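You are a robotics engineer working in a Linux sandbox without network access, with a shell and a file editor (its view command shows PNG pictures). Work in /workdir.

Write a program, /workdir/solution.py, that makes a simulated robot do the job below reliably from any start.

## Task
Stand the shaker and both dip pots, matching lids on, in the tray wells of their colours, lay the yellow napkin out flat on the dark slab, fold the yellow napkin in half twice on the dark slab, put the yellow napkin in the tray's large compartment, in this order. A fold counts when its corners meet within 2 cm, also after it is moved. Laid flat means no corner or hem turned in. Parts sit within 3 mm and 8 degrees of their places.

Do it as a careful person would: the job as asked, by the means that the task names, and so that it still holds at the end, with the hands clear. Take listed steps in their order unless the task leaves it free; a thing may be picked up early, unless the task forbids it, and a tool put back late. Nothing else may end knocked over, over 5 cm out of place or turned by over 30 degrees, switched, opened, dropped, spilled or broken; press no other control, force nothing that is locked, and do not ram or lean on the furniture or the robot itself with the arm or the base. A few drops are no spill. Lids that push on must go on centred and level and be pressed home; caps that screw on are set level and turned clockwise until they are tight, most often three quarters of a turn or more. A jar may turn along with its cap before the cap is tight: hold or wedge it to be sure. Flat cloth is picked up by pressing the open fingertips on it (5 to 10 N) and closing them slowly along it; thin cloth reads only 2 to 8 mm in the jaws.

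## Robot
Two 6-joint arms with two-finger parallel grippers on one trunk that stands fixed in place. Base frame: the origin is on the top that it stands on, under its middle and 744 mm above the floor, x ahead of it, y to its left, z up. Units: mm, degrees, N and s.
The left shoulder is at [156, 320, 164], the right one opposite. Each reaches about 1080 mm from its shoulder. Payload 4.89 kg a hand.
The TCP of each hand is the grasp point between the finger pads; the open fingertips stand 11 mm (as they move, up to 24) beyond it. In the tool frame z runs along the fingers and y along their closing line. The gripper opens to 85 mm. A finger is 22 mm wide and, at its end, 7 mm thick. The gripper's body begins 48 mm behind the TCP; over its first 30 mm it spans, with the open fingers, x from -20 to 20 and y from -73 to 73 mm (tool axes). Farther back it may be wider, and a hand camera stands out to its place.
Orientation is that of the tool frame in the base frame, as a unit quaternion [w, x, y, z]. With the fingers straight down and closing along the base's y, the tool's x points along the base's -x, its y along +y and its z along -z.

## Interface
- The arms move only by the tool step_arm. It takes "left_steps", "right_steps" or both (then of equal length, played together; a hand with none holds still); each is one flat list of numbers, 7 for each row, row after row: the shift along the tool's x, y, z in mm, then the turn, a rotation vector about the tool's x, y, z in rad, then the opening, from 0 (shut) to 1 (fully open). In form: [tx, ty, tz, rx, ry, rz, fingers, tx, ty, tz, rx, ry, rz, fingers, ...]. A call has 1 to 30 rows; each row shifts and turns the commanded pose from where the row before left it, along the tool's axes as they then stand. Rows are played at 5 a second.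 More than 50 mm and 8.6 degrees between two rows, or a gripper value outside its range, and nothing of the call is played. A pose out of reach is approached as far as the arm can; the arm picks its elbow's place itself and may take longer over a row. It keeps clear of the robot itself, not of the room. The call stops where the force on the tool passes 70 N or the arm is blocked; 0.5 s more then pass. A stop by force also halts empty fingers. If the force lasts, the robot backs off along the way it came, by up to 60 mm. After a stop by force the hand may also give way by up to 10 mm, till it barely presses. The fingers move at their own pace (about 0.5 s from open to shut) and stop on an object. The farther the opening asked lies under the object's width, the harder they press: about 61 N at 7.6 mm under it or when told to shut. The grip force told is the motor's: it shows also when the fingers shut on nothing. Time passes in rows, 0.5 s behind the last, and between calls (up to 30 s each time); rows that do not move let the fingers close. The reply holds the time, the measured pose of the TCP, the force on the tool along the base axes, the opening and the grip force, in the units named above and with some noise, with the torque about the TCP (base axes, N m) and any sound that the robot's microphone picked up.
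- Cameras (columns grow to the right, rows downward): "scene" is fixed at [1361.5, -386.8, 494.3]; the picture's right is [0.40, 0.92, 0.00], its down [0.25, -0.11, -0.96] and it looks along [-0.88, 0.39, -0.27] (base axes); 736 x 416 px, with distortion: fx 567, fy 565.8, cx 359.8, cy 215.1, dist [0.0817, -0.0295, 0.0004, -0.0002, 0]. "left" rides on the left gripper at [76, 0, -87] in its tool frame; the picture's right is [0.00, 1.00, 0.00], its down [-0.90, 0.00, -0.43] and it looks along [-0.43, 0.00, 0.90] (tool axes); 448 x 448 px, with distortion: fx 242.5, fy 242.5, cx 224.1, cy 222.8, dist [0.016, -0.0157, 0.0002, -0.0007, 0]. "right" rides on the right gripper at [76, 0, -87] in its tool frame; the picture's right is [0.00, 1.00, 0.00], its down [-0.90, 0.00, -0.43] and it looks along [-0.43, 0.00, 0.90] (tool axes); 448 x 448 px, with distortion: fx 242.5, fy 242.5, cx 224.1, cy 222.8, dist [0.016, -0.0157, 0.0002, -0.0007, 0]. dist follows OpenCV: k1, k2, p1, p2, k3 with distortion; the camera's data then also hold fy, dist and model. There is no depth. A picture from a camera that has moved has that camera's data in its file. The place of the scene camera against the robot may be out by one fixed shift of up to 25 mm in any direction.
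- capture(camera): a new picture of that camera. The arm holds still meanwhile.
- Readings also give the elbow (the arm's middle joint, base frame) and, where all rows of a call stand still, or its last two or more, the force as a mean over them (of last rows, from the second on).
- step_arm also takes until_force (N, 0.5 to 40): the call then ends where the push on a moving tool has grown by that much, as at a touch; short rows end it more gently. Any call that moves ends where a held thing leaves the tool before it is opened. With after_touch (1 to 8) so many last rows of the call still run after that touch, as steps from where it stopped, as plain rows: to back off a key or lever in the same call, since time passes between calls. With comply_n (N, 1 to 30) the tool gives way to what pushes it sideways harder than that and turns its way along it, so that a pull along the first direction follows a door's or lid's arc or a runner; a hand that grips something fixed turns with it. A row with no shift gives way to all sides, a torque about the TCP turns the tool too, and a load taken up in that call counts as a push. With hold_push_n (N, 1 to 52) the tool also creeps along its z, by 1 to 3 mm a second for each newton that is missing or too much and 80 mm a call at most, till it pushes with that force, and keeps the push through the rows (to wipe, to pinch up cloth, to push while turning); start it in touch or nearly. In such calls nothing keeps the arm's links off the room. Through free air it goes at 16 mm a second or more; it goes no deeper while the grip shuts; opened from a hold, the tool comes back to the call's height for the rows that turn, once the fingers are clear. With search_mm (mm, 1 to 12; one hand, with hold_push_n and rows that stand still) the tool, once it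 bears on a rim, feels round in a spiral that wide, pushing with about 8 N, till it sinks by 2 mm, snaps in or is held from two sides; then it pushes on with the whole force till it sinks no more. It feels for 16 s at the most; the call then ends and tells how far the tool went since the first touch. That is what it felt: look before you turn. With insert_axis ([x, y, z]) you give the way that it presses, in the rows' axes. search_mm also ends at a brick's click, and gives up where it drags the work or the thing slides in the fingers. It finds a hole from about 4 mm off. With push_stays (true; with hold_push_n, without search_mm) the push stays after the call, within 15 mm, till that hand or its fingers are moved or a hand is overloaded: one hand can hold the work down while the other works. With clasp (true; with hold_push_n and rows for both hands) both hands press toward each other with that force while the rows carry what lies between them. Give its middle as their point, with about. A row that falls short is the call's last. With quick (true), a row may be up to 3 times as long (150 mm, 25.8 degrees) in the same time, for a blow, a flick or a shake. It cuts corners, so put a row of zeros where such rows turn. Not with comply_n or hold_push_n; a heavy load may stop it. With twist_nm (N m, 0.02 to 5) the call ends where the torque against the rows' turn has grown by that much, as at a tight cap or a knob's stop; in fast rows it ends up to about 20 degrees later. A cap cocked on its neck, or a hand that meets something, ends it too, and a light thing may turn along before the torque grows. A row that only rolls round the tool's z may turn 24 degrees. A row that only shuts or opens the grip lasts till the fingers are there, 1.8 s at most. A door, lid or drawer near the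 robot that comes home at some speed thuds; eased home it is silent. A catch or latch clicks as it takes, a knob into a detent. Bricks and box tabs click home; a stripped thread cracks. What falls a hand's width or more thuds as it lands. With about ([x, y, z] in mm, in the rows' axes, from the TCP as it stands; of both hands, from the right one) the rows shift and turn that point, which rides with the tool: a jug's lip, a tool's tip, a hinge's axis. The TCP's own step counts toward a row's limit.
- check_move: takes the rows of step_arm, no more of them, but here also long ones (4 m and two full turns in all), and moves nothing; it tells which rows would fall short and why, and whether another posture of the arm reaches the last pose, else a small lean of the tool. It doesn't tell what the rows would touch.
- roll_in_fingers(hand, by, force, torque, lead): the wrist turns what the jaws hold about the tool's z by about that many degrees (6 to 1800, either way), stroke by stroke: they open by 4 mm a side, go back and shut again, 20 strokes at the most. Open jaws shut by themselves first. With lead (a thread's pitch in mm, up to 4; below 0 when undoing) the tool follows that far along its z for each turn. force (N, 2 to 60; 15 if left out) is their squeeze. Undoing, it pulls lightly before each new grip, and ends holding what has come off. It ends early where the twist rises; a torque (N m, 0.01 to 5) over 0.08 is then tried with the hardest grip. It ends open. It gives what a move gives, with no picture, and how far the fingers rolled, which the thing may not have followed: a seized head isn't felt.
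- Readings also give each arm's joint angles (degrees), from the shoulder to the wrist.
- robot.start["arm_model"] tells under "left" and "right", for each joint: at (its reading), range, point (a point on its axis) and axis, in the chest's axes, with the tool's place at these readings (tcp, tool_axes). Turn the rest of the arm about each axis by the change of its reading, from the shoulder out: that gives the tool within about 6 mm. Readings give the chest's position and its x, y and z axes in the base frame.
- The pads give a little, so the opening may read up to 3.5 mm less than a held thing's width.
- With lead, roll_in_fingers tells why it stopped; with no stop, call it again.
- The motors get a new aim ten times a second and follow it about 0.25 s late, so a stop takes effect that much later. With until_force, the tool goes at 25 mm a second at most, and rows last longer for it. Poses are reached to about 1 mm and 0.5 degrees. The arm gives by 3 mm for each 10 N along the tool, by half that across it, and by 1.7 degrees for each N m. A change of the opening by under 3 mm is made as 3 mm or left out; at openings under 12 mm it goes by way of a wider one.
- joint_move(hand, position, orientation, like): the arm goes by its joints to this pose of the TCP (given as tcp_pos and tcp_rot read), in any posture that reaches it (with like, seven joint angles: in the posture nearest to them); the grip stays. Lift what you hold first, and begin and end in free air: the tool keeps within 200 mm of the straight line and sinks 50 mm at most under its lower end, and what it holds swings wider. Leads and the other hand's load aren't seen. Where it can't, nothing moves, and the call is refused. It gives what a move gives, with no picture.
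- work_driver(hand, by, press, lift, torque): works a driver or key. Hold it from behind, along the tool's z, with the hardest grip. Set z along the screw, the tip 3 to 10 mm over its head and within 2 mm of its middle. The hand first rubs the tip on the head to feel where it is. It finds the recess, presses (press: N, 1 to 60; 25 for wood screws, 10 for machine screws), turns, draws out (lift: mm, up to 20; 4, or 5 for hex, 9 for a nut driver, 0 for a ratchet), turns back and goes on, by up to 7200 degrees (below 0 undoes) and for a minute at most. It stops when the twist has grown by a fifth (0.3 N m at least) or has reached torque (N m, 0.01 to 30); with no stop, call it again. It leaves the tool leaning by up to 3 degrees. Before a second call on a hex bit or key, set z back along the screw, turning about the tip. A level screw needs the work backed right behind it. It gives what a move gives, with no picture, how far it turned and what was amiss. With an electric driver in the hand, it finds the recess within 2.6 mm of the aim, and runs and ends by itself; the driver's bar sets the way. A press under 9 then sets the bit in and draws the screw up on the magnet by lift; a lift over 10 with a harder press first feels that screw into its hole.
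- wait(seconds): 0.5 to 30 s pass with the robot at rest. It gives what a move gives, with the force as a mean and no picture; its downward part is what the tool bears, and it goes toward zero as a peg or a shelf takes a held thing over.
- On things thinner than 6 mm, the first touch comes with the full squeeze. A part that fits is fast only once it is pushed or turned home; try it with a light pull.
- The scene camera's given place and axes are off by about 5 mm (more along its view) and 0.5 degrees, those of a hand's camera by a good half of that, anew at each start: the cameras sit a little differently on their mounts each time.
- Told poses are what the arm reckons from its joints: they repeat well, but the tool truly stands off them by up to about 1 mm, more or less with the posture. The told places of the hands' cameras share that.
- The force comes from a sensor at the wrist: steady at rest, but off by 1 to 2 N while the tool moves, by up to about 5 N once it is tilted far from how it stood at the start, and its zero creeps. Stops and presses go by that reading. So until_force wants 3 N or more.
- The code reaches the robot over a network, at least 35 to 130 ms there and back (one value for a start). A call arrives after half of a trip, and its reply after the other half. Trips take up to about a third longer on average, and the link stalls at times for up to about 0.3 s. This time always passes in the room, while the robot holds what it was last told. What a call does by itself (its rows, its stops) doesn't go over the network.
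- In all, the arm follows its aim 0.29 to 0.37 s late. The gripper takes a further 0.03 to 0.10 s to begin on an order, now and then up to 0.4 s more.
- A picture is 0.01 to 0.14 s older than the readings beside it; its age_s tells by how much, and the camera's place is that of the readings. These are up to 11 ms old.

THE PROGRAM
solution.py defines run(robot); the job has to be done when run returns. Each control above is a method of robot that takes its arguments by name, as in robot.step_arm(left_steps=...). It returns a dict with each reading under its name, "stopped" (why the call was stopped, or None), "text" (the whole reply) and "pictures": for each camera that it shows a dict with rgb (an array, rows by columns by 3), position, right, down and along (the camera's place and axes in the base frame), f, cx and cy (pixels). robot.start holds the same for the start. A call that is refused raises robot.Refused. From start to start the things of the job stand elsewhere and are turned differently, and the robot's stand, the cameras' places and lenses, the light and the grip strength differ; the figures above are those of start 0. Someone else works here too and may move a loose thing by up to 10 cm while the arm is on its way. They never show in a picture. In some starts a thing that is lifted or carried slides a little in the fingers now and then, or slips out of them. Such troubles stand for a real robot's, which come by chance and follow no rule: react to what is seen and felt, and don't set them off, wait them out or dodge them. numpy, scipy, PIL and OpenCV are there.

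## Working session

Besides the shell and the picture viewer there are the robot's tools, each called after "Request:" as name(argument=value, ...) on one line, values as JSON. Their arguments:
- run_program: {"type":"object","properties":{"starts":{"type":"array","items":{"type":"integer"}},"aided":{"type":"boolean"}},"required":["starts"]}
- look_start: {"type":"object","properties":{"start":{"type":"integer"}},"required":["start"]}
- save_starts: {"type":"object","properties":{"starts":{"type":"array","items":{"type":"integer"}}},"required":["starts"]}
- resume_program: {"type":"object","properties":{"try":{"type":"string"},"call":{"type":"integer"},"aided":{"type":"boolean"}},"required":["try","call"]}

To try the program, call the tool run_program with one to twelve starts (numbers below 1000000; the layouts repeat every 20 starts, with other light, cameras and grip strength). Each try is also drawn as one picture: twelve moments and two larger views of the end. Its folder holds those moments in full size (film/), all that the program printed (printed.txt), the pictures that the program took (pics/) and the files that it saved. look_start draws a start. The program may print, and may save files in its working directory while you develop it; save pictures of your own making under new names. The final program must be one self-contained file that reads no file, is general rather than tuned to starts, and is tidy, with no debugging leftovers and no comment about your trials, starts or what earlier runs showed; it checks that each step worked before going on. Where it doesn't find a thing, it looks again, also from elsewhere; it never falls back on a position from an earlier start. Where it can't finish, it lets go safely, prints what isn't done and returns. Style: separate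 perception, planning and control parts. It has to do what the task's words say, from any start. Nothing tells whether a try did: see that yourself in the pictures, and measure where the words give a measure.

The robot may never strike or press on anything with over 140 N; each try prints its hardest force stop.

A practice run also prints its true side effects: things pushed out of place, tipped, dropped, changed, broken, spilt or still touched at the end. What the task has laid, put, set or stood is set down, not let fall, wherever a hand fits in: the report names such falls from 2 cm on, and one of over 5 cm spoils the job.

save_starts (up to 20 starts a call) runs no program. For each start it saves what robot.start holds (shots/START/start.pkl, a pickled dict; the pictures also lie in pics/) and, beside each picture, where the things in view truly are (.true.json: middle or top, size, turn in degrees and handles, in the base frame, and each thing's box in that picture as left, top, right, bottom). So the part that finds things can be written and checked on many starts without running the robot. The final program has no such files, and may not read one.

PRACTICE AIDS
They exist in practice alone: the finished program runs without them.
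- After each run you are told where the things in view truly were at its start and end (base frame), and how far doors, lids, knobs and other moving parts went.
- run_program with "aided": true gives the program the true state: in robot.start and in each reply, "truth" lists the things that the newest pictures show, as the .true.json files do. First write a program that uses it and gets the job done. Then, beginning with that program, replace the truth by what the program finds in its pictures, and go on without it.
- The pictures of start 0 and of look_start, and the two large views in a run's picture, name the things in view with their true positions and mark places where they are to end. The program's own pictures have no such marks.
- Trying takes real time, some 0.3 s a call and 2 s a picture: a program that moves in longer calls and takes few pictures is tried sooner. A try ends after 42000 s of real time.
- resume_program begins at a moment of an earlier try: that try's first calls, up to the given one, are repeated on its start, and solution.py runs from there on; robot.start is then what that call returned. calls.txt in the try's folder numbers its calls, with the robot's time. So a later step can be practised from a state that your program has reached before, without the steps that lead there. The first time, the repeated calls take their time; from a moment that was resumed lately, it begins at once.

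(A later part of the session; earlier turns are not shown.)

```bash
cd /workdir && cat src/00_head.py src/10_view.py
```

```text
"""Set a tasting tray: shaker and lidded dip pots into their wells, then the napkin, laid flat and folded twice.

Units are mm, degrees and N; places are in the robot's base frame. The parts of this file:
geometry, perception (pictures -> places), planning (places -> poses and paths),
control (paths -> robot calls) and the job itself.
"""
import itertools
from collections import namedtuple

import cv2
import numpy as np
from scipy import ndimage, optimize
from scipy.spatial.transform import Rotation

HANDS = ("left", "right")
OTHER = {"left": "right", "right": "left"}
UP = np.array([0.0, 0.0, 1.0])
FULL_OPENING = 85.0


class Trouble(Exception):
    """A step did not work out."""


class NoWay(Trouble):
    """An arm has no clear way to a pose."""


# ======================================================================================
# Geometry
# ======================================================================================

Pose = namedtuple("Pose", "pos rot")
Capsules = namedtuple("Capsules", "starts ends radii")


def unit(v):
    v = np.asarray(v, float)
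    return v / (np.linalg.norm(v, axis=-1, keepdims=True) + 1e-12)


def dot(a, b):
    return (a * b).sum(-1)


def span(a, b):
    """Level distance between two places."""
    return float(np.hypot(a[0] - b[0], a[1] - b[1]))


def at_height(xy, z):
    return np.array([xy[0], xy[1], z], float)


def heading(degrees):
    return np.array([np.cos(np.radians(degrees)), np.sin(np.radians(degrees))])


def bearing(v):
    return float(np.degrees(np.arctan2(v[1], v[0])))


def left_of(v):
    return np.array([-v[1], v[0]])


def wrap(degrees, period=360.0):
    return (degrees + period / 2) % period - period / 2


def ramp(value, low, high):
    return np.clip((value - low) / (high - low), 0, 1)


def turn(axis, degrees):
    return Rotation.from_rotvec(np.radians(degrees) * unit(axis)).as_matrix()


def angle_between(rot_a, rot_b):
    return float(np.degrees(Rotation.from_matrix(rot_a.T @ rot_b).magnitude()))


def tool_rot(yaw=0.0, tilt=0.0):
    """Fingers down, closing across the heading `yaw`; `tilt` leans the hand toward that heading."""
    return turn(UP, yaw) @ np.diag([-1.0, 1.0, -1.0]) @ turn([0, 1, 0], tilt)


def leaned(rot, toward, degrees):
    """The orientation `rot` with the back of the hand leaned toward a level direction."""
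    return turn([-toward[1], toward[0], 0.0], degrees) @ rot


def between(a, b, t):
    swing = Rotation.from_matrix(a.rot.T @ b.rot).as_rotvec()
    return Pose(a.pos + (b.pos - a.pos) * t, a.rot @ Rotation.from_rotvec(swing * t).as_matrix())


def shifted(pose, by):
    return Pose(pose.pos + np.asarray(by, float), pose.rot)


def stack(poses):
    return Pose(np.array([pose.pos for pose in poses]), np.array([pose.rot for pose in poses]))


def segment_distance(a0, a1, b0, b1):
    """Shortest distance between two line segments; works on arrays of them."""
    da, db, r = a1 - a0, b1 - b0, a0 - b0
    aa, bb, ab = dot(da, da) + 1e-9, dot(db, db) + 1e-9, dot(da, db)
    ar, br = dot(da, r), dot(db, r)
    s = np.clip((ab * br - ar * bb) / (aa * bb - ab * ab + 1e-9), 0, 1)
    t = np.clip((ab * s + br) / bb, 0, 1)
    s = np.clip((ab * t - ar) / aa, 0, 1)
    return np.linalg.norm(r + da * s[..., None] - db * t[..., None], axis=-1)


def capsules(items):
    """Capsules from a list of (end, end, radius); the ends may be arrays of places."""
    starts, ends, radii = zip(*items)
    return Capsules(np.stack(starts, -2).astype(float), np.stack(ends, -2).astype(float), np.array(radii, float))


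def part(shapes, which):
    return Capsules(shapes.starts[..., which, :], shapes.ends[..., which, :], shapes.radii[which])


def joined(*shapes):
    return Capsules(*(np.concatenate(field) for field in zip(*shapes)))


def gap(a, b):
    """Smallest gap between two sets of capsules."""
    distances = segment_distance(a.starts[..., :, None, :], a.ends[..., :, None, :],
                                 b.starts[..., None, :, :], b.ends[..., None, :, :])
    return (distances - a.radii[:, None] - b.radii).min((-2, -1))


def tip_reach(opening):
    """How far the fingertips stand beyond the TCP at an opening."""
    return float(np.interp(opening, [0, 12, 30, 43.3, 55.4, 68.5, 85.3], [23.7, 23.9, 23.3, 22, 19.7, 16.3, 10.5]))




# ======================================================================================
# Perception: pictures
# ======================================================================================

class Camera:
    """The geometry of a picture. `mount` corrects the camera's place (mm) and axes (degrees), along its own axes."""

    def __init__(self, picture, mount=(0.0,) * 6):
        axes = np.stack([picture["right"], picture["down"], picture["along"]], -1).astype(float)
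        self.origin = np.asarray(picture["position"], float) + axes @ mount[:3]
        self.axes = axes @ Rotation.from_rotvec(np.radians(mount[3:])).as_matrix()
        self.focal = np.array([picture["f"], picture.get("fy", picture["f"])], float)
        self.centre = np.array([picture["cx"], picture["cy"]], float)
        self.distortion = np.array(picture.get("dist", np.zeros(5)), float)

    def pixels(self, places):
        x, y, z = np.moveaxis((places - self.origin) @ self.axes, -1, 0)
        x, y = x / np.maximum(z, 1e-3), y / np.maximum(z, 1e-3)
        k1, k2, p1, p2, k3 = self.distortion
        r2 = np.minimum(x * x + y * y, 2.2)
        gain = 1 + r2 * (k1 + r2 * (k2 + r2 * k3)) + 2 * np.clip(p1 * y + p2 * x, -0.1, 0.1)
        return np.stack([x * gain + p2 * r2, y * gain + p1 * r2], -1) * self.focal + self.centre

    def on_level(self, pixels, z):
        """The places at a height that pixels look at."""
        lens = np.array([[self.focal[0], 0, self.centre[0]], [0, self.focal[1], self.centre[1]], [0, 0, 1]])
        flat = cv2.undistortPoints(np.reshape(pixels, (-1, 1, 2)).astype(float), lens, self.distortion)[:, 0]
        rays = np.c_[flat, np.ones(len(flat))] @ self.axes.T
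        return self.origin + rays * ((z - self.origin[2]) / np.minimum(rays[:, 2:], -1e-3))

    def pixel_size(self, place):
        return np.linalg.norm(place - self.origin) / self.focal[0]


class View(Camera):
    """A hand camera's picture, balanced by the colour `white`, with the open gripper and `robot_parts` blanked."""

    def __init__(self, picture, mount=(0.0,) * 6, white=1.0, robot_parts=None):
        super().__init__(picture, mount)
        self.rgb = (np.asarray(picture["rgb"]) / white).astype(np.float32)
        pixels = np.stack(np.indices(self.rgb.shape[:2])[::-1], -1)
        x, y = np.moveaxis((pixels - self.centre) / self.focal, -1, 0)
        self.rgb[y > np.interp(abs(x), [0.27, 0.3, 0.55, 0.8], [0.58, 0.1, 0.1, 0.3])] = np.nan
        if robot_parts is not None:
            coarse = pixels[2::4, 2::4]
            ends = self.on_level(coarse, 50.0)
            gaps = gap(capsules([(self.origin + 0 * ends, ends, 3)]), robot_parts).reshape(coarse.shape[:2])
            self.rgb[cv2.resize(gaps, self.rgb.shape[1::-1]) < 0] = np.nan

    def colours(self, places):
        """The colours seen at a two-dimensional array of places; NaN where they aren't shown."""
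        pixels = np.clip(self.pixels(places), -9, 9999).astype(np.float32)
        return cv2.remap(self.rgb, pixels, None, cv2.INTER_LINEAR, borderValue=(np.nan,) * 3)


def level_grid(centre, half, step, z):
    """Places on a level grid: x grows with the rows and y with the columns."""
    xs, ys = (np.arange(-reach, reach + step / 2, step) for reach in np.broadcast_to(half, 2))
    return np.stack([*np.meshgrid(centre[0] + xs, centre[1] + ys, indexing="ij"), np.full((len(xs), len(ys)), z)], -1)


def tone(colours):
    """Colours on a scale on which a step doesn't depend on the light."""
    return np.log(colours + 8.0)


def tint(colours, name):
    """How surely (0 to 1) colours are of the named kind."""
    tones = tone(colours)
    warm, gold = tones[..., 0] - tones[..., 1], tones[..., 1] - tones[..., 2]
    red = ramp(warm - 0.8 * np.maximum(gold, 0), 0.08, 0.25)
    if name == "red":
        return red
    if name == "green":
        return ramp(-warm, 0.05, 0.15) * ramp(gold, 0.03, 0.16)
    if name == "grey":
        return ramp(np.hypot(warm, gold), 0.3, 0.15)
    return ramp(gold, *{"wood": (0.12, 0.25), "yellow": (0.2, 0.6)}[name]) * ramp(warm, 0.0, 0.06) * (1 - red)


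def edge_points(view, places, outward, reach, brighter_outside=False):
    """The sharpest step in colour along each line through `places`, and how strong it is."""
    pixel = view.pixel_size(places.mean(0))
    offsets = np.arange(-reach - 2 * pixel, reach + 2 * pixel, pixel / 4)
    seen = view.colours(places[:, None] + outward[:, None] * offsets[:, None]) + 8.0
    slopes = ndimage.gaussian_filter1d(seen, 3, axis=1, order=1, mode="nearest") / seen.mean(1, keepdims=True)
    steps = np.nan_to_num(slopes.mean(-1) if brighter_outside else np.linalg.norm(slopes, axis=-1))[:, 8:-8]
    best = steps.argmax(1)
    return places + outward * offsets[8 + best, None], 4 * steps.max(1) * (best > 0) * (best < steps.shape[1] - 1)


# ======================================================================================
# Perception: the slab, the table and the cameras' mounts
# ======================================================================================

class Square(namedtuple("Square", "centre yaw half")):
    """A level square."""

    def axes(self):
        return turn(UP, self.yaw)

    def beyond(self, places):
        """How far places lie outside the square; below 0 inside."""
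        return abs((places[..., :2] - self.centre[:2]) @ self.axes()[:2, :2]).max(-1) - self.half

    def outline(self, per_side):
        outward = np.repeat([at_height(heading(self.yaw + 90 * side), 0) for side in range(4)], per_side, axis=0)
        along = np.tile(np.linspace(-0.93, 0.93, per_side), 4)[:, None] * np.cross(UP, outward)
        return self.centre + self.half * (outward + along), outward


def find_slab(view):
    """The dark square on the light table, roughly; None if the view doesn't show it."""
    centres = level_grid((330, 0), (220, 320), 10, 0.0).reshape(-1, 1, 3)
    best, least = None, 0.22
    for yaw in range(-45, 45, 3):
        rim, outward = Square(np.zeros(3), yaw, 210.0).outline(10)
        steps = tone(view.colours(centres + rim + 11 * outward)) - tone(view.colours(centres + rim - 11 * outward))
        scores = np.clip(np.nan_to_num(steps[..., 0]), -0.2, 0.6).mean(1)
        if scores.max() > least:
            best, least = Square(centres[scores.argmax(), 0], yaw, 210.0), scores.max()
    return best


def calibrate(pictures, slab):
    """The slab and the hand cameras' mounts that bring its edges together in all (hand, picture) pairs."""
    def unpack(values):
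        return Square(values[:3], values[3], values[4]), dict(zip(HANDS, values[5:].reshape(2, 6)))

    def misses(values):
        slab, mounts = unpack(values)
        off_edge = [slab.beyond(Camera(picture, mounts[hand]).on_level(pixels, slab.centre[2]))
                    for (hand, picture), pixels in zip(pictures, edges) if len(pixels)]
        return np.concatenate([*off_edge, values[2:3] / 8, values[5:] / np.tile([2, 2, 6, 0.3, 0.3, 0.3], 2)])

    values = np.array([*slab.centre, slab.yaw, slab.half, *np.zeros(12)])
    for reach, slack in ((22, 3.0), (8, 1.0), (4, 0.5)):
        slab, mounts = unpack(values)
        edges = []
        for hand, picture in pictures:
            view = View(picture, mounts[hand])
            points, strengths = edge_points(view, *slab.outline(40), reach, brighter_outside=True)
            edges.append(view.pixels(points[strengths > 0.1]))
        values = optimize.least_squares(misses, values, loss="cauchy", f_scale=slack, x_scale="jac").x
    return unpack(values)


def table_white(views, slab):
    """The colour of the table beside the slab, by which a camera's pictures are balanced."""
    rim, outward = slab.outline(40)
    seen = np.vstack([view.colours((rim + 8 * outward)[None])[0][edge_points(view, rim, outward, 4, True)[1] > 0.1]
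                      for view in views])
    return np.nanmedian(seen / seen.mean(-1, keepdims=True), axis=0)


def find_wall(views, slab):
    """The table's left end, beyond which no arm may go, as (normal, distance); None if the views don't show it."""
    ahead, left = slab.axes().T[:2]
    reaches = np.arange(slab.half + 60, 1000, 3.0)
    places = slab.centre + reaches[:, None, None] * left + np.linspace(-slab.half, slab.half, 40)[:, None] * ahead
    drops = np.array([(tone(view.colours(places - 7 * left)) - tone(view.colours(places + 7 * left))).min(-1)
                      for view in views])
    scores = np.clip(np.nan_to_num(np.fmax.reduce(drops)), 0, 0.45).mean(1)
    ends = np.flatnonzero(scores > 0.33)
    return (left, left @ slab.centre + reaches[ends[-1]] - 12) if len(ends) else None
```

```bash
cd /workdir && cat src/15_things.py src/30_kin.py
```

```text
# ======================================================================================
# Perception: the tray and the round things
# ======================================================================================

# Each round thing is known by one level circle on it: the shaker's cap, a pot's rim, a lid's edge, a well's ring.
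# These are the proportions of the set; its size is measured on the tray. `seat` is the height at which
# what goes into or onto it comes to stand, `tips` and `width` tell where the fingers hold it.
Shape = namedtuple("Shape", "radius circle height girth seat tips width")
SHAPES = {
    "shaker": Shape(radius=17.4, circle=56.5, height=58.5, girth=24.5, seat=0.0, tips=41.0, width=35.0),
    "pot": Shape(radius=27.3, circle=40.5, height=41.0, girth=27.3, seat=35.5, tips=19.0, width=54.6),
    "lid": Shape(radius=27.3, circle=8.5, height=26.5, girth=27.3, seat=0.0, tips=16.0, width=13.0),
    "well": Shape(radius=29.8, circle=15.0, height=15.0, girth=29.8, seat=6.0, tips=0.0, width=0.0),
}
WELL_COLOURS = ("red", "grey", "green")
WELL_PITCH, WELLS_TO_COMPARTMENT, COMPARTMENT_HALF = 74.5, 158.0, 110.0

Tray = namedtuple("Tray", "wells compartment scale")


class Thing(namedtuple("Thing", "colour kind foot scale")):
    """A round thing that stands on the place `foot`."""

    @property
    def key(self):
        return self.colour, self.kind

    @property
    def shape(self):
        return Shape(*(self.scale * np.array(SHAPES[self.kind])))

    def circle(self):
        return self.foot + self.shape.circle * UP

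    def seat(self):
        return self.foot + self.shape.seat * UP


def spokes(count):
    return np.c_[heading(np.arange(count) * 360 / count).T, np.zeros(count)]


def roundness(colours, radii):
    """For each cell and radius (in cells): how much of a circle round it shows as an edge, and how much is in view."""
    tones = cv2.GaussianBlur(tone(colours), (3, 3), 0.7)
    dx, dy = np.gradient(tones, axis=(0, 1))
    power = (dx * dx + dy * dy).sum(-1) + 0.002
    edges = [np.nan_to_num(field.sum(-1) / power) for field in (dx * dx - dy * dy, 2 * dx * dy)]
    reach = int(max(radii)) + 3
    x, y = np.mgrid[-reach:reach + 1, -reach:reach + 1]
    doubled, found = 2 * np.arctan2(y, x), []
    for radius in radii:
        ring = np.exp(-((np.hypot(x, y) - radius) / 0.8) ** 2)
        ring /= ring.sum()
        found.append(cv2.filter2D(edges[0], -1, ring * np.cos(doubled)) + cv2.filter2D(edges[1], -1, ring * np.sin(doubled)))
    return np.array(found), cv2.filter2D(np.isfinite(power).astype(np.float32), -1, ring)


def disc_mean(values, radius):
    disc = (np.hypot(*np.mgrid[-int(radius):int(radius) + 1, -int(radius):int(radius) + 1]) <= radius).astype(np.float32)
    return cv2.filter2D(np.nan_to_num(values).astype(np.float32), -1, disc / disc.sum())


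def circle_scores(views, grid, radius, colour, sizes=(0.97, 1.03)):
    """How well all views agree on a circle of about this radius, filled with this colour, at each place of a grid."""
    cell = grid[1, 0, 0] - grid[0, 0, 0]
    total, weight = 0.0, 0.35
    for view in views:
        colours = view.colours(grid)
        rounds, shown = roundness(colours, radius / cell * np.array(sizes))
        filled = ramp(disc_mean(tint(colours, colour), 0.9 * radius / cell), 0.15, 0.7)
        total, weight = total + (0.15 * shown + 0.85 * rounds) * filled, weight + shown
    return (total / weight).max(0)


def dark_body_scores(views, grid, radius):
    """How surely the slanted views show a dark body standing on each place of a grid."""
    total, weight = 0.1, 0.2
    for view in views:
        sight = view.origin - grid
        colours = view.colours(grid + 0.8 * radius * (UP + unit(sight * [1, 1, 0])))
        light = colours.mean(-1)
        trust = ramp(np.hypot(sight[..., 0], sight[..., 1]) / sight[..., 2], 0.15, 0.4) * np.isfinite(light)
        dark = ramp(light / np.nanpercentile(view.rgb, 90), 0.7, 0.45) * tint(colours, "grey")
        total, weight = total + trust * np.nan_to_num(dark), weight + trust
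    return total / weight


def peaks(scores, grid, apart, count):
    """The best places of a score map with their scores, best first."""
    scores, found = scores.copy(), []
    for _ in range(count):
        cell = np.unravel_index(scores.argmax(), scores.shape)
        found.append((grid[cell], scores[cell]))
        scores[np.linalg.norm(grid - grid[cell], axis=-1) < apart] = -1
    return found


def fit_circle(view, centre, radius):
    """Fits a level circle to the edges near a guess. Returns its centre, radius and the share of its rim that fits."""
    outward = spokes(72)
    model = np.c_[outward[:, :2], np.ones(72)]
    for reach in (2.0, 1.5, 1.5):
        points, strengths = edge_points(view, centre + radius * outward, outward, reach)
        offsets = dot(points - centre, outward) - radius
        sure = strengths > 0.025
        if sure.sum() < 20:
            return centre, radius, 0.0
        fit = optimize.least_squares(lambda change: model[sure] @ change - offsets[sure], np.zeros(3),
                                     loss="cauchy", f_scale=0.4)
        centre, radius = centre + at_height(fit.x, 0), radius + fit.x[2]
    return centre, radius, np.sum(abs(fit.fun) < 0.7) / 72


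def likely_things(views, grid, barred, colour, kind, scale):
    """Where on a grid a thing may stand, the likeliest place first. `barred` marks the cells where it can't."""
    shape = Thing(colour, kind, None, scale).shape
    scores = circle_scores(views, grid + shape.circle * UP, shape.radius, colour)
    if kind == "shaker":
        scores += circle_scores(views, grid + 6 * UP, shape.girth, colour)
        scores *= dark_body_scores(views, grid, shape.girth) / 2
    return [Thing(colour, kind, place, scale) for place, score in peaks(scores * ~barred, grid, 40, 3) if score > 0.25]


def measure_thing(view, thing, reach=14.0):
    """The thing as a close view from above shows it, within `reach` of where it is thought to be; None if it isn't there."""
    grid = level_grid(thing.foot, reach + 45, 1.2, thing.circle()[2])
    near = np.linalg.norm(grid - thing.circle(), axis=-1) < reach
    (centre, score), = peaks(circle_scores([view], grid, thing.shape.radius, thing.colour, [1.0]) * near, grid, 1, 1)
    centre, radius, share = fit_circle(view, centre, thing.shape.radius)
    if score < 0.3 or share < 0.45 or abs(radius / thing.shape.radius - 1) > 0.08:
        return None
    rings = centre + radius * np.array([0.7, 0.93])[:, None, None] * spokes(36)
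    inner, rim = np.nan_to_num(view.colours(rings).max(-1), nan=1.0) + 1
    hollow = np.median(inner / rim) < 0.88
    if hollow != (thing.kind == "pot") and thing.kind in ("pot", "lid"):
        return None
    return thing._replace(foot=at_height(centre, thing.foot[2]))


def find_tray(views, grid):
    """The tray, known by its row of wells with the wooden floor beside it; None if the views don't show it."""
    ring = SHAPES["well"]
    tops = grid + ring.circle * UP
    scores = {colour: circle_scores(views, tops, 0.85 * ring.radius, colour, (0.92, 1.0, 1.08)) for colour in WELL_COLOURS}
    wood = np.fmax.reduce([tint(view.colours(tops), "wood") for view in views])

    def mean_at(values, places):
        cells = (np.reshape(places, (-1, 3)) - tops[0, 0])[:, :2] / (grid[1, 0, 0] - grid[0, 0, 0])
        return ndimage.map_coordinates(np.nan_to_num(values), cells.T, order=1).mean()

    best, least = None, 0.3
    for (red, red_score), (green, green_score), side in itertools.product(
            peaks(scores["red"], tops, 30, 4), peaks(scores["green"], tops, 30, 4), (-90, 90)):
        tray = tray_from_wells(at_height(red, grid[0, 0, 2]), at_height(green, grid[0, 0, 2]), side)
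        floor = [tray.compartment._replace(half=half).outline(5)[0] for half in (40, 90)]
        score = min(red_score, green_score) * mean_at(wood, floor)
        if 0.85 < tray.scale < 1.18 and score > least:
            best, least = tray, score
    return best


def tray_from_wells(red, green, side):
    """The tray whose outer wells stand at these places, with the compartment to one side (degrees) of their row."""
    scale, middle, yaw = span(red, green) / (2 * WELL_PITCH), (red + green) / 2, bearing(green - red) + side
    wells = {colour: Thing(colour, "well", foot, scale) for colour, foot in zip(WELL_COLOURS, (red, middle, green))}
    centre = wells["grey"].seat() + at_height(heading(yaw), 0) * WELLS_TO_COMPARTMENT * scale
    return Tray(wells, Square(centre, yaw, COMPARTMENT_HALF * scale), scale)


def measure_tray(view, tray):
    """The tray as a close view of its wells shows it; None if they aren't there."""
    red, green = (measure_thing(view, tray.wells[colour]) for colour in ("red", "green"))
    if red is None or green is None:
        return None
    side = 90 * np.sign(wrap(tray.compartment.yaw - bearing(green.foot - red.foot)))
    return tray_from_wells(red.foot, green.foot, side)


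class Site:
    """What is known of the table and the things on it."""

    def __init__(self):
        self.level = 0.0
        self.slab = None
        self.wall = None
        self.tray = None
        self.things = {}

    def grid(self):
        """The part of the table's level that the arms can work on."""
        return level_grid((250, 0), (430, 760), 2.5, self.level)

    def ground(self, place):
        """The place on the table, or on the tray's floor, under a place."""
        compartment = self.tray.compartment
        return at_height(place, compartment.centre[2] if compartment.beyond(place) < 0 else self.level)

    def obstacles(self, apart_from=None):
        """The things as capsules, leaving out one of them and what it stands on."""
        things = [thing for thing in self.things.values()
                  if apart_from is None or thing.key != apart_from.key and span(thing.foot, apart_from.foot) > 15]
        return capsules([(thing.foot, thing.foot + (thing.shape.height - 0.7 * thing.shape.girth) * UP, thing.shape.girth)
                         for thing in things]) if things else None

    def free_room(self, places):
        """How far places on the table lie from the robot's feet, the wells and the things."""
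        discs = [(np.zeros(2), 50), *((SHOULDER * mirror, 75) for mirror in MIRROR.values()),
                 *((thing.foot, thing.shape.girth) for thing in [*self.tray.wells.values(), *self.things.values()])]
        return np.min([np.linalg.norm(places[..., :2] - centre[:2], axis=-1) - radius for centre, radius in discs], axis=0)


def bare_spots(view, site):
    """Places on the slab with nothing near them, the freest first."""
    grid = level_grid(site.slab.centre, 1.45 * site.slab.half, 4.0, site.level)
    bare = (tint(view.colours(grid), "grey") > 0.5) & (site.slab.beyond(grid) < 25)
    room = np.minimum(4.0 * ndimage.distance_transform_edt(bare), site.free_room(grid))
    return [place for place, free in peaks(room, grid, 70, 5) if free > 45]
# ======================================================================================
# Planning: the arms
# ======================================================================================

SHOULDER = np.array([60.0, -420.0, 164.0])  # of the right arm; the left arm is its mirror image
MIRROR = {"right": np.array([1.0, 1.0, 1.0]), "left": np.array([1.0, -1.0, 1.0])}
UPPER_ARM, FOREARM, WRIST_DROP, WRIST_SIDE, ARM_SIDE, HAND_LENGTH = 425.0, 392.0, 100.0, 127.0, 134.0, 242.0
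JOINT_RANGE = np.array([[-170, 170], [-95, 112], [2, 164], [-66, 273], [-170, 170], [-175, 175]], float)
CAMERA_MOUNT = np.array([76.0, 0.0, -87.0])
TRUNK = capsules([((0, 0, 0), (0, 0, 40), 50), ((-80, 0, 95), (55, 0, 95), 27), ((-80, 0, 102), (-80, 0, 102), 32),
                  ((-5, 0, 100), (-170, 0, 800), 18)])
STAND, MOVING, ARM, WRIST, HAND, FINGERS = np.s_[:3], np.s_[2:], np.s_[:8], np.s_[5:8], np.s_[8:], np.s_[12:]


def arm_joints(hand, pose):
    """Joint angles for poses of the TCP (elbow up); NaN where out of reach."""
    mirror = MIRROR[hand]
    x_tool, z_tool = pose.rot[..., 0] * mirror, pose.rot[..., 2] * mirror
    wrist = pose.pos * mirror - HAND_LENGTH * z_tool - SHOULDER
    with np.errstate(invalid="ignore", divide="ignore"):
        q1 = np.arctan2(wrist[..., 1], wrist[..., 0]) - np.arcsin(ARM_SIDE / np.hypot(wrist[..., 0], wrist[..., 1]))
        out = np.stack([np.cos(q1), np.sin(q1), 0 * q1], -1)
        side = np.cross(UP, out)
        drop = unit(np.cross(z_tool, side))
        fore_end = wrist - WRIST_DROP * drop
        r, z = dot(fore_end, out), fore_end[..., 2]
        q3 = np.arccos((r * r + z * z - UPPER_ARM ** 2 - FOREARM ** 2) / (2 * UPPER_ARM * FOREARM))
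    q2 = np.arctan2(r, z) - np.arctan2(FOREARM * np.sin(q3), UPPER_ARM + FOREARM * np.cos(q3))
    q4 = q2 + q3 + np.pi - (np.arctan2(dot(drop, out), drop[..., 2]) + np.pi / 2) % (2 * np.pi)
    q5 = np.arccos(np.clip(dot(z_tool, side), -1, 1))
    q6 = np.arctan2(dot(x_tool, np.cross(drop, z_tool)), -dot(x_tool, drop))
    return np.degrees(np.stack([wrap(q1, 2 * np.pi), q2, q3, q4, q5, q6], -1))


def arm_shape(hand, joints, opening=FULL_OPENING):
    """The TCP's pose and the arm's links, from its base to the fingers, for sets of joint angles."""
    q1, q2, q3, q4, q5, q6 = np.moveaxis(np.radians(joints), -1, 0)[..., None]
    out = np.concatenate([np.cos(q1), np.sin(q1), 0 * q1], -1)
    side = np.cross(UP, out)
    upper, fore, drop = (np.sin(a) * out + np.cos(a) * UP for a in (q2, q2 + q3, q2 + q3 + np.pi / 2 - q4))
    z_tool = np.cos(q5) * side + np.sin(q5) * np.cross(side, drop)
    x_tool = np.sin(q6) * np.cross(drop, z_tool) - np.cos(q6) * drop
    y_tool = np.cross(z_tool, x_tool)
    shoulder = SHOULDER + 0 * out
    elbow = shoulder + UPPER_ARM * upper
    fore_end = elbow + FOREARM * fore + (ARM_SIDE - WRIST_SIDE) * side
    wrist = fore_end + WRIST_DROP * drop + WRIST_SIDE * side
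    tcp = wrist + HAND_LENGTH * z_tool
    knuckle, tip = (28 + 0.28 * opening) * y_tool, (opening / 2 + 2) * y_tool
    camera, box = tcp + 76 * x_tool - 95 * z_tool, tcp - 55 * x_tool - 95 * z_tool
    tips = tcp + (tip_reach(opening) - 11) * z_tool
    links = capsules([
        (shoulder - 164 * UP, shoulder + 20 * UP, 60),
        (shoulder + 38 * side, shoulder + 158 * side, 60),
        (shoulder + 138 * side, shoulder + 138 * side + 400 * upper, 50),
        (elbow + 27 * side, elbow + 147 * side, 55),
        (elbow + 7 * side, fore_end, 38),
        (fore_end - 20 * side, fore_end + 120 * side, 40),
        (wrist - 110 * drop, wrist + 10 * drop, 40),
        (wrist - 20 * z_tool, tcp - 142 * z_tool, 40),
        (tcp - 142 * z_tool, tcp - 110 * z_tool, 38),
        (camera, camera, 28),
        (box, box, 25),
        (tcp - 55 * z_tool - knuckle, tcp - 55 * z_tool + knuckle, 22),
        (tips + tip, tcp - 35 * z_tool + tip + 12 * y_tool, 12),
        (tips - tip, tcp - 35 * z_tool - tip - 12 * y_tool, 12)])
    mirror = MIRROR[hand]
    x_tool, z_tool = x_tool * mirror, z_tool * mirror
    pose = Pose(tcp * mirror, np.stack([x_tool, np.cross(z_tool, x_tool), z_tool], -1))
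    return pose, Capsules(links.starts * mirror, links.ends * mirror, links.radii)


def own_room(joints, links):
    """How much room (mm) postures leave to the arm itself, the trunk and the joints' ends; below 0 there is none."""
    return np.min([gap(part(links, WRIST), part(links, STAND)) - 38, gap(part(links, HAND), part(links, STAND)) - 24,
                   gap(part(links, np.s_[2:12]), TRUNK) - 14, gap(part(links, FINGERS), TRUNK) - 6,
                   4 * np.minimum(joints - JOINT_RANGE[:, 0], JOINT_RANGE[:, 1] - joints).min(-1) - 12,
                   4 * (joints[..., 2] - 16), 4 * (65 - abs(joints[..., 4] - 90))], axis=0)


def mutual_room(links, other_links):
    """How much room the two arms leave to each other."""
    return np.min([gap(part(links, ARM), other_links) - 15, gap(links, part(other_links, ARM)) - 15,
                   gap(part(links, HAND), part(other_links, HAND)) - 4], axis=0)
```

```bash
cd /workdir && cat src/40_plan.py src/50_control.py
```

```text
TRAVEL_HEIGHT = 125.0
GRIP_TILTS = (0, 15, 30, 45, 55)
GRIP_MARGIN = 24.0


def grip_line(thing, rot, level):
    """The poses by which a hand comes down on a thing: to look at it, over it, just clear of it and holding it."""
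    shape, along = thing.shape, rot[:, 2]
    pad = thing.foot + (shape.tips + 11 * abs(rot[2, 0]) - 10 * along[2]) * UP
    hold = pad - (tip_reach(shape.width) - 10) * along
    near = hold + 26 * UP
    look = pad - along * max(160, (pad[2] - level - TRAVEL_HEIGHT - 35) / along[2])
    return [Pose(place, rot) for place in (look, near + 55 * unit(UP - along), near, hold)]


class Planner:
    """Chooses postures and paths that keep clear of the robot, the table, the wall and the things."""

    SIGHT = unit([-0.3, 0.0, 1.0])  # a line of sight in the tool's axes that passes well clear of the fingers

    def __init__(self, site):
        self.site = site
        self.random = np.random.default_rng(0)
        self.unreached = {hand: [] for hand in HANDS}

    def room(self, hand, joints, opening=FULL_OPENING, other=None, travelling=False, things=None):
        """Room (mm) of postures to everything known, and to the other arm if its joint angles are given."""
        links = arm_shape(hand, np.nan_to_num(joints), opening)[1]
        moving = part(links, MOVING)
        lows = np.minimum(moving.starts[..., 2], moving.ends[..., 2]) - moving.radii - self.site.level
        rooms = [own_room(joints, links),
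                 lows[..., 1:].min(-1) - TRAVEL_HEIGHT if travelling else 2 * (lows[..., :-2].min(-1) - 22)]
        if self.site.wall is not None:
            normal, distance = self.site.wall
            rooms.append(distance - 15 - (np.maximum(moving.starts @ normal, moving.ends @ normal) + moving.radii).max(-1))
        if other is not None:
            rooms.append(mutual_room(links, arm_shape(OTHER[hand], np.nan_to_num(other), opening)[1]))
        if things is not None:
            rooms.append(2 * gap(moving, things))
        rooms += [np.where(self.effort(joints, posture) < 20, -1, np.inf) for posture in self.unreached[hand] if not travelling]
        return np.nan_to_num(np.min(np.broadcast_arrays(*rooms), axis=0), nan=-999.0)

    @staticmethod
    def effort(start, goal):
        return np.linalg.norm((goal - start) * [1, 1, 1, 0.6, 0.6, 0.4], axis=-1)

    def route(self, hand, start, goal, other):
        """Postures that lead from start to goal, straight or by way of others; None if there is no way."""
        least = min(self.room(hand, np.array([start, goal]), other=other, travelling=True).min() - 2, 5)

        def clear(a, b):
            steps = np.linspace(a, b, int(abs(b - a).max() / 2.5) + 2)
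            return self.room(hand, steps, other=other, travelling=True).min() >= least

        if clear(start, goal):
            return [start, goal]
        spread = self.random.uniform(0.3, 1.5, (600, 1)) * [25, 20, 30, 20, 10, 50]
        ways = start + self.random.uniform(0, 1, (600, 6)) * (goal - start) + self.random.normal(0, spread)
        places = arm_shape(hand, ways)[0].pos
        ways = ways[(self.room(hand, ways, other=other, travelling=True) > 10)
                    & (places[:, 0] > 0) & (abs(places[:, 1]) < 780) & (places[:, 2] < 650)]
        ways = ways[np.argsort(self.effort(start, ways) + self.effort(ways, goal))][:120]
        firsts, lasts = [], []
        for way in ways:
            first, last = clear(start, way), clear(way, goal)
            if first and last:
                return [start, way, goal]
            firsts += [way] * int(first)
            lasts += [way] * int(last)
        return next(([start, a, b, goal] for a, b in itertools.product(firsts[:15], lasts[:15]) if clear(a, b)), None)

    def rests(self, hand, roll=0.0):
        """Raised postures in which an arm can wait."""
        rests = np.array([[swing, lift, bend, lift + bend, 90, roll] for swing in range(-115, 21, 15)
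                          for lift, bend in ((-15, 100), (0, 80), (15, 50))], float)
        return rests[self.room(hand, rests, travelling=True) > 5]

    def room_from_resting(self, hand, work):
        """The room that the other arm can leave to each row of postures by waiting in the right place."""
        links = arm_shape(hand, np.nan_to_num(work))[1]
        return np.max([mutual_room(links, arm_shape(OTHER[hand], rest)[1]).min(-1) for rest in self.rests(OTHER[hand])], axis=0)

    def best_rest(self, hand, joints, work):
        """Where an arm waits while the other takes the postures `work`."""
        rests = np.vstack([joints, self.rests(hand, joints[5])])
        rooms = mutual_room(arm_shape(hand, rests[:, None])[1], arm_shape(OTHER[hand], work)[1]).min(-1)
        return rests[np.argmax(np.minimum(rooms, 90) + 3 * np.minimum(rooms, 15) - 0.1 * self.effort(joints, rests))]

    def view_pose(self, hand, target, distance, joints, yaws, tilt):
        """The handiest pose from which a hand's camera sees a place, with no part of its arm or the trunk between."""
        rots = np.array([tool_rot(yaw, tilt) for yaw in yaws])
        lenses = target - distance * rots @ self.SIGHT
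        poses = Pose(lenses - rots @ CAMERA_MOUNT, rots)
        postures = arm_joints(hand, poses)
        sight = capsules([(lenses, target + 0 * lenses, 25)])
        arm = part(arm_shape(hand, np.nan_to_num(postures))[1], ARM)
        rooms = np.min([self.room(hand, postures), self.room(hand, postures, travelling=True),
                        self.room_from_resting(hand, postures[:, None]), gap(sight, arm), gap(sight, TRUNK)], axis=0)
        if rooms.max() < 3:
            return None
        worth = np.minimum(rooms, 25) - 0.15 * self.effort(joints, np.nan_to_num(postures))
        best = np.argmax(np.where(rooms < 3, -np.inf, worth))
        return Pose(poses.pos[best], rots[best])

    def best_grip(self, hand, thing, tilt, joints):
        """The best way to hold a thing where it stands with a given tilt: its worth, orientation and posture."""
        lines = [grip_line(thing, tool_rot(yaw, tilt), self.site.level) for yaw in range(0, 360, 10)]
        postures = arm_joints(hand, stack([stack(line) for line in lines]))
        others = self.site.obstacles(apart_from=thing)
        rooms = self.room(hand, postures, thing.shape.width + GRIP_MARGIN, things=others).min(-1)
        usable = rooms > 1
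        if usable.any():
            rooms[usable] = np.minimum(rooms[usable], self.room_from_resting(hand, postures[usable]))
        worth = np.where(rooms > 1, np.minimum(rooms, 24) - 0.3 * tilt - 0.03 * self.effort(joints, postures[:, 0]), -np.inf)
        best = worth.argmax()
        return worth[best], lines[best][0].rot, postures[best, 0]

    def transfer(self, thing, foot, joints):
        """The hand, of those in `joints`, and its two orientations that best bring a thing to a place; None if none can."""
        best, most = None, -np.inf
        for tilt, hand in itertools.product(GRIP_TILTS, joints):
            if most > 2 * (24 - 0.3 * tilt):
                break
            taking, take_rot, posture = self.best_grip(hand, thing, tilt, joints[hand])
            if np.isfinite(taking):
                putting, put_rot, _ = self.best_grip(hand, thing._replace(foot=foot), tilt, posture)
                if taking + putting > most:
                    best, most = (hand, take_rot, put_rot), taking + putting
        return best
# ======================================================================================
# Control
# ======================================================================================

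class Arms:
    """Turns poses in the base frame into the robot's relative steps, and keeps its latest readings."""

    MAX_ROWS = 30

    def __init__(self, robot, planner):
        self.robot = robot
        self.planner = planner
        self.readings = robot.start
        self.aim = {hand: self.pose(hand) for hand in HANDS}
        self.opening = {hand: 0.0 if self.readings[hand + "_grip_force"] > 5 else min(self.width(hand), FULL_OPENING)
                        for hand in HANDS}

    def pose(self, hand):
        w, x, y, z = self.readings[hand + "_tcp_rot"]
        return Pose(np.array(self.readings[hand + "_tcp_pos"], float), Rotation.from_quat([x, y, z, w]).as_matrix())

    def width(self, hand):
        return float(self.readings[hand + "_width"])

    def force(self, hand):
        return np.array(self.readings[hand + "_ft_force"], float)

    def joints(self, hand):
        reckoned = arm_joints(hand, self.aim[hand])
        return np.delete(self.readings[hand + "_joint angles"], 2) if np.isnan(reckoned).any() else reckoned

    def wait(self, seconds=0.5):
        self.readings = self.robot.wait(seconds=seconds)

    def picture(self, camera):
        return self.robot.capture(camera=camera)["pictures"][camera]

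    def _rows(self, hand, path):
        rows, last = [], self.aim[hand]
        for pose, opening in path:
            rows += [*(last.rot.T @ (pose.pos - last.pos)), *Rotation.from_matrix(last.rot.T @ pose.rot).as_rotvec(),
                     np.clip(opening / FULL_OPENING, 0, 1)]
            last = pose
        return [float(value) for value in rows]

    def can_follow(self, hand, poses):
        """Asks the robot whether straight moves through these poses are in reach."""
        rows = self._rows(hand, [(pose, self.opening[hand]) for pose in poses])
        try:
            return "fall short" not in self.robot.check_move(**{hand + "_steps": rows})["text"]
        except self.robot.Refused:
            return False

    def _rebase(self, hands, trust):
        for hand in hands:
            self.aim[hand] = between(self.aim[hand], self.pose(hand), trust)

    def _astray(self, hand):
        pose, aim = self.pose(hand), self.aim[hand]
        slack = 0.5 * np.linalg.norm(self.force(hand))
        return np.linalg.norm(pose.pos - aim.pos) > 7 + slack or angle_between(pose.rot, aim.rot) > 3 + slack / 2

    def play(self, paths, **options):
        """Plays one (pose, opening) a row for each hand. Returns why it stopped early, or None."""
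        for first in range(0, len(next(iter(paths.values()))), self.MAX_ROWS):
            parts = {hand: path[first:first + self.MAX_ROWS] for hand, path in paths.items()}
            steps = {hand + "_steps": self._rows(hand, part) for hand, part in parts.items()}
            self.readings = self.robot.step_arm(**steps, **options)
            stopped = self.readings["stopped"]
            for hand, part in parts.items():
                self.aim[hand], self.opening[hand] = part[-1]
            if not stopped and not options and any(map(self._astray, parts)):
                self.wait()
                stopped = "fell short" if any(map(self._astray, parts)) else None
            if stopped or options:
                self._rebase(parts, 1.0)
            if stopped:
                return stopped
        return None

    def glide(self, *stations, step=45.0, **options):
        """Straight moves through stations, each {hand: pose} or {hand: (pose, opening)}, at `step` mm a row."""
        now = {hand: (self.aim[hand], self.opening[hand]) for station in stations for hand in station}
        paths = {hand: [] for hand in now}
        for station in stations:
            goal = {**now, **{hand: (to, now[hand][1]) if isinstance(to, Pose) else to for hand, to in station.items()}}
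            rows = int(np.ceil(max(max(np.linalg.norm(goal[hand][0].pos - now[hand][0].pos) / step,
                                       angle_between(goal[hand][0].rot, now[hand][0].rot) / 8.0, 1) for hand in now)))
            for hand in now:
                paths[hand] += [(between(now[hand][0], goal[hand][0], k / rows), goal[hand][1])
                                for k in range(1, rows + 1)]
            now = goal
        return self.play(paths, **options)

    def move(self, *stations, step=45.0):
        """A glide through free air, where a stop is trouble."""
        stopped = self.glide(*stations, step=step)
        if stopped:
            raise Trouble("a move stopped: " + stopped)
        self._rebase(stations[-1], 0.5)

    def grip(self, openings):
        return self.play({hand: [(self.aim[hand], opening)] * 2 for hand, opening in openings.items()})

    def touch(self, hand, depth, force=3.0, step=3.0):
        """Goes straight down till the tool meets something. Returns whether it did."""
        return bool(self.glide({hand: shifted(self.aim[hand], -depth * UP)}, step=step, until_force=force))

    def feel_home(self, hand, force):
        """Pushes what the hand holds straight down, feeling round for the opening under it."""
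        down = [float(value) for value in -self.aim[hand].rot[2]]
        self.play({hand: [(self.aim[hand], self.opening[hand])] * 3}, hold_push_n=force, search_mm=5, insert_axis=down)

    def rise(self, *hands):
        """Lifts hands straight up to the height for travel."""
        top = self.planner.site.level + TRAVEL_HEIGHT + 30
        low = {hand: shifted(self.aim[hand], (top - self.aim[hand].pos[2]) * UP)
               for hand in hands if self.aim[hand].pos[2] < top - 20}
        if low:
            self.glide(low)

    def let_go(self):
        """Sets down whatever the hands still hold, opens them and lifts them clear."""
        for hand in HANDS:
            if self.width(hand) > max(self.opening[hand] + 3, 8):
                self.touch(hand, self.aim[hand].pos[2] - self.planner.site.level - 20, force=5, step=5)
        self.grip({hand: min(self.width(hand) + 20, FULL_OPENING) for hand in HANDS})
        self.rise(*HANDS)
        self.grip({hand: FULL_OPENING for hand in HANDS})

    def _swing(self, hand, goal):
        """Takes an arm to a posture by a clear way. Returns whether there was one."""
        if abs(goal - self.joints(hand)).max() < 0.05:
            return True
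        route = self.planner.route(hand, self.joints(hand), goal, self.joints(OTHER[hand]))
        if route is None:
            return False
        fine = np.vstack([np.linspace(a, b, int(abs(b - a).max() * 3) + 2) for a, b in zip(route, route[1:])])
        poses, path = [Pose(*pose) for pose in zip(*arm_shape(hand, fine)[0])], [self.aim[hand]]
        for pose, following in zip(poses, poses[1:]):
            if np.linalg.norm(following.pos - path[-1].pos) > 47 or angle_between(following.rot, path[-1].rot) > 7.9:
                path.append(pose)
        self.move(*[{hand: pose} for pose in path[1:] + poses[-1:] * 3], step=49)
        return True

    def make_way(self, hand, poses):
        """Moves the other arm out of the way of poses that this hand is to take."""
        other = OTHER[hand]
        work = arm_joints(hand, stack(poses))
        work = np.vstack([np.linspace(self.joints(hand), work[0], 6), work])
        self.rise(*HANDS)
        self._swing(other, self.planner.best_rest(other, self.joints(other), work))

    def travel(self, hand, pose, then=()):
        """Takes a hand to a raised pose, and sees that the other arm leaves room for the poses that come then."""
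        self.make_way(hand, [pose, *then])
        if not self._swing(hand, arm_joints(hand, pose)):
            self.planner.unreached[hand].append(arm_joints(hand, pose))
            raise NoWay("no clear way for the %s arm" % hand)
```

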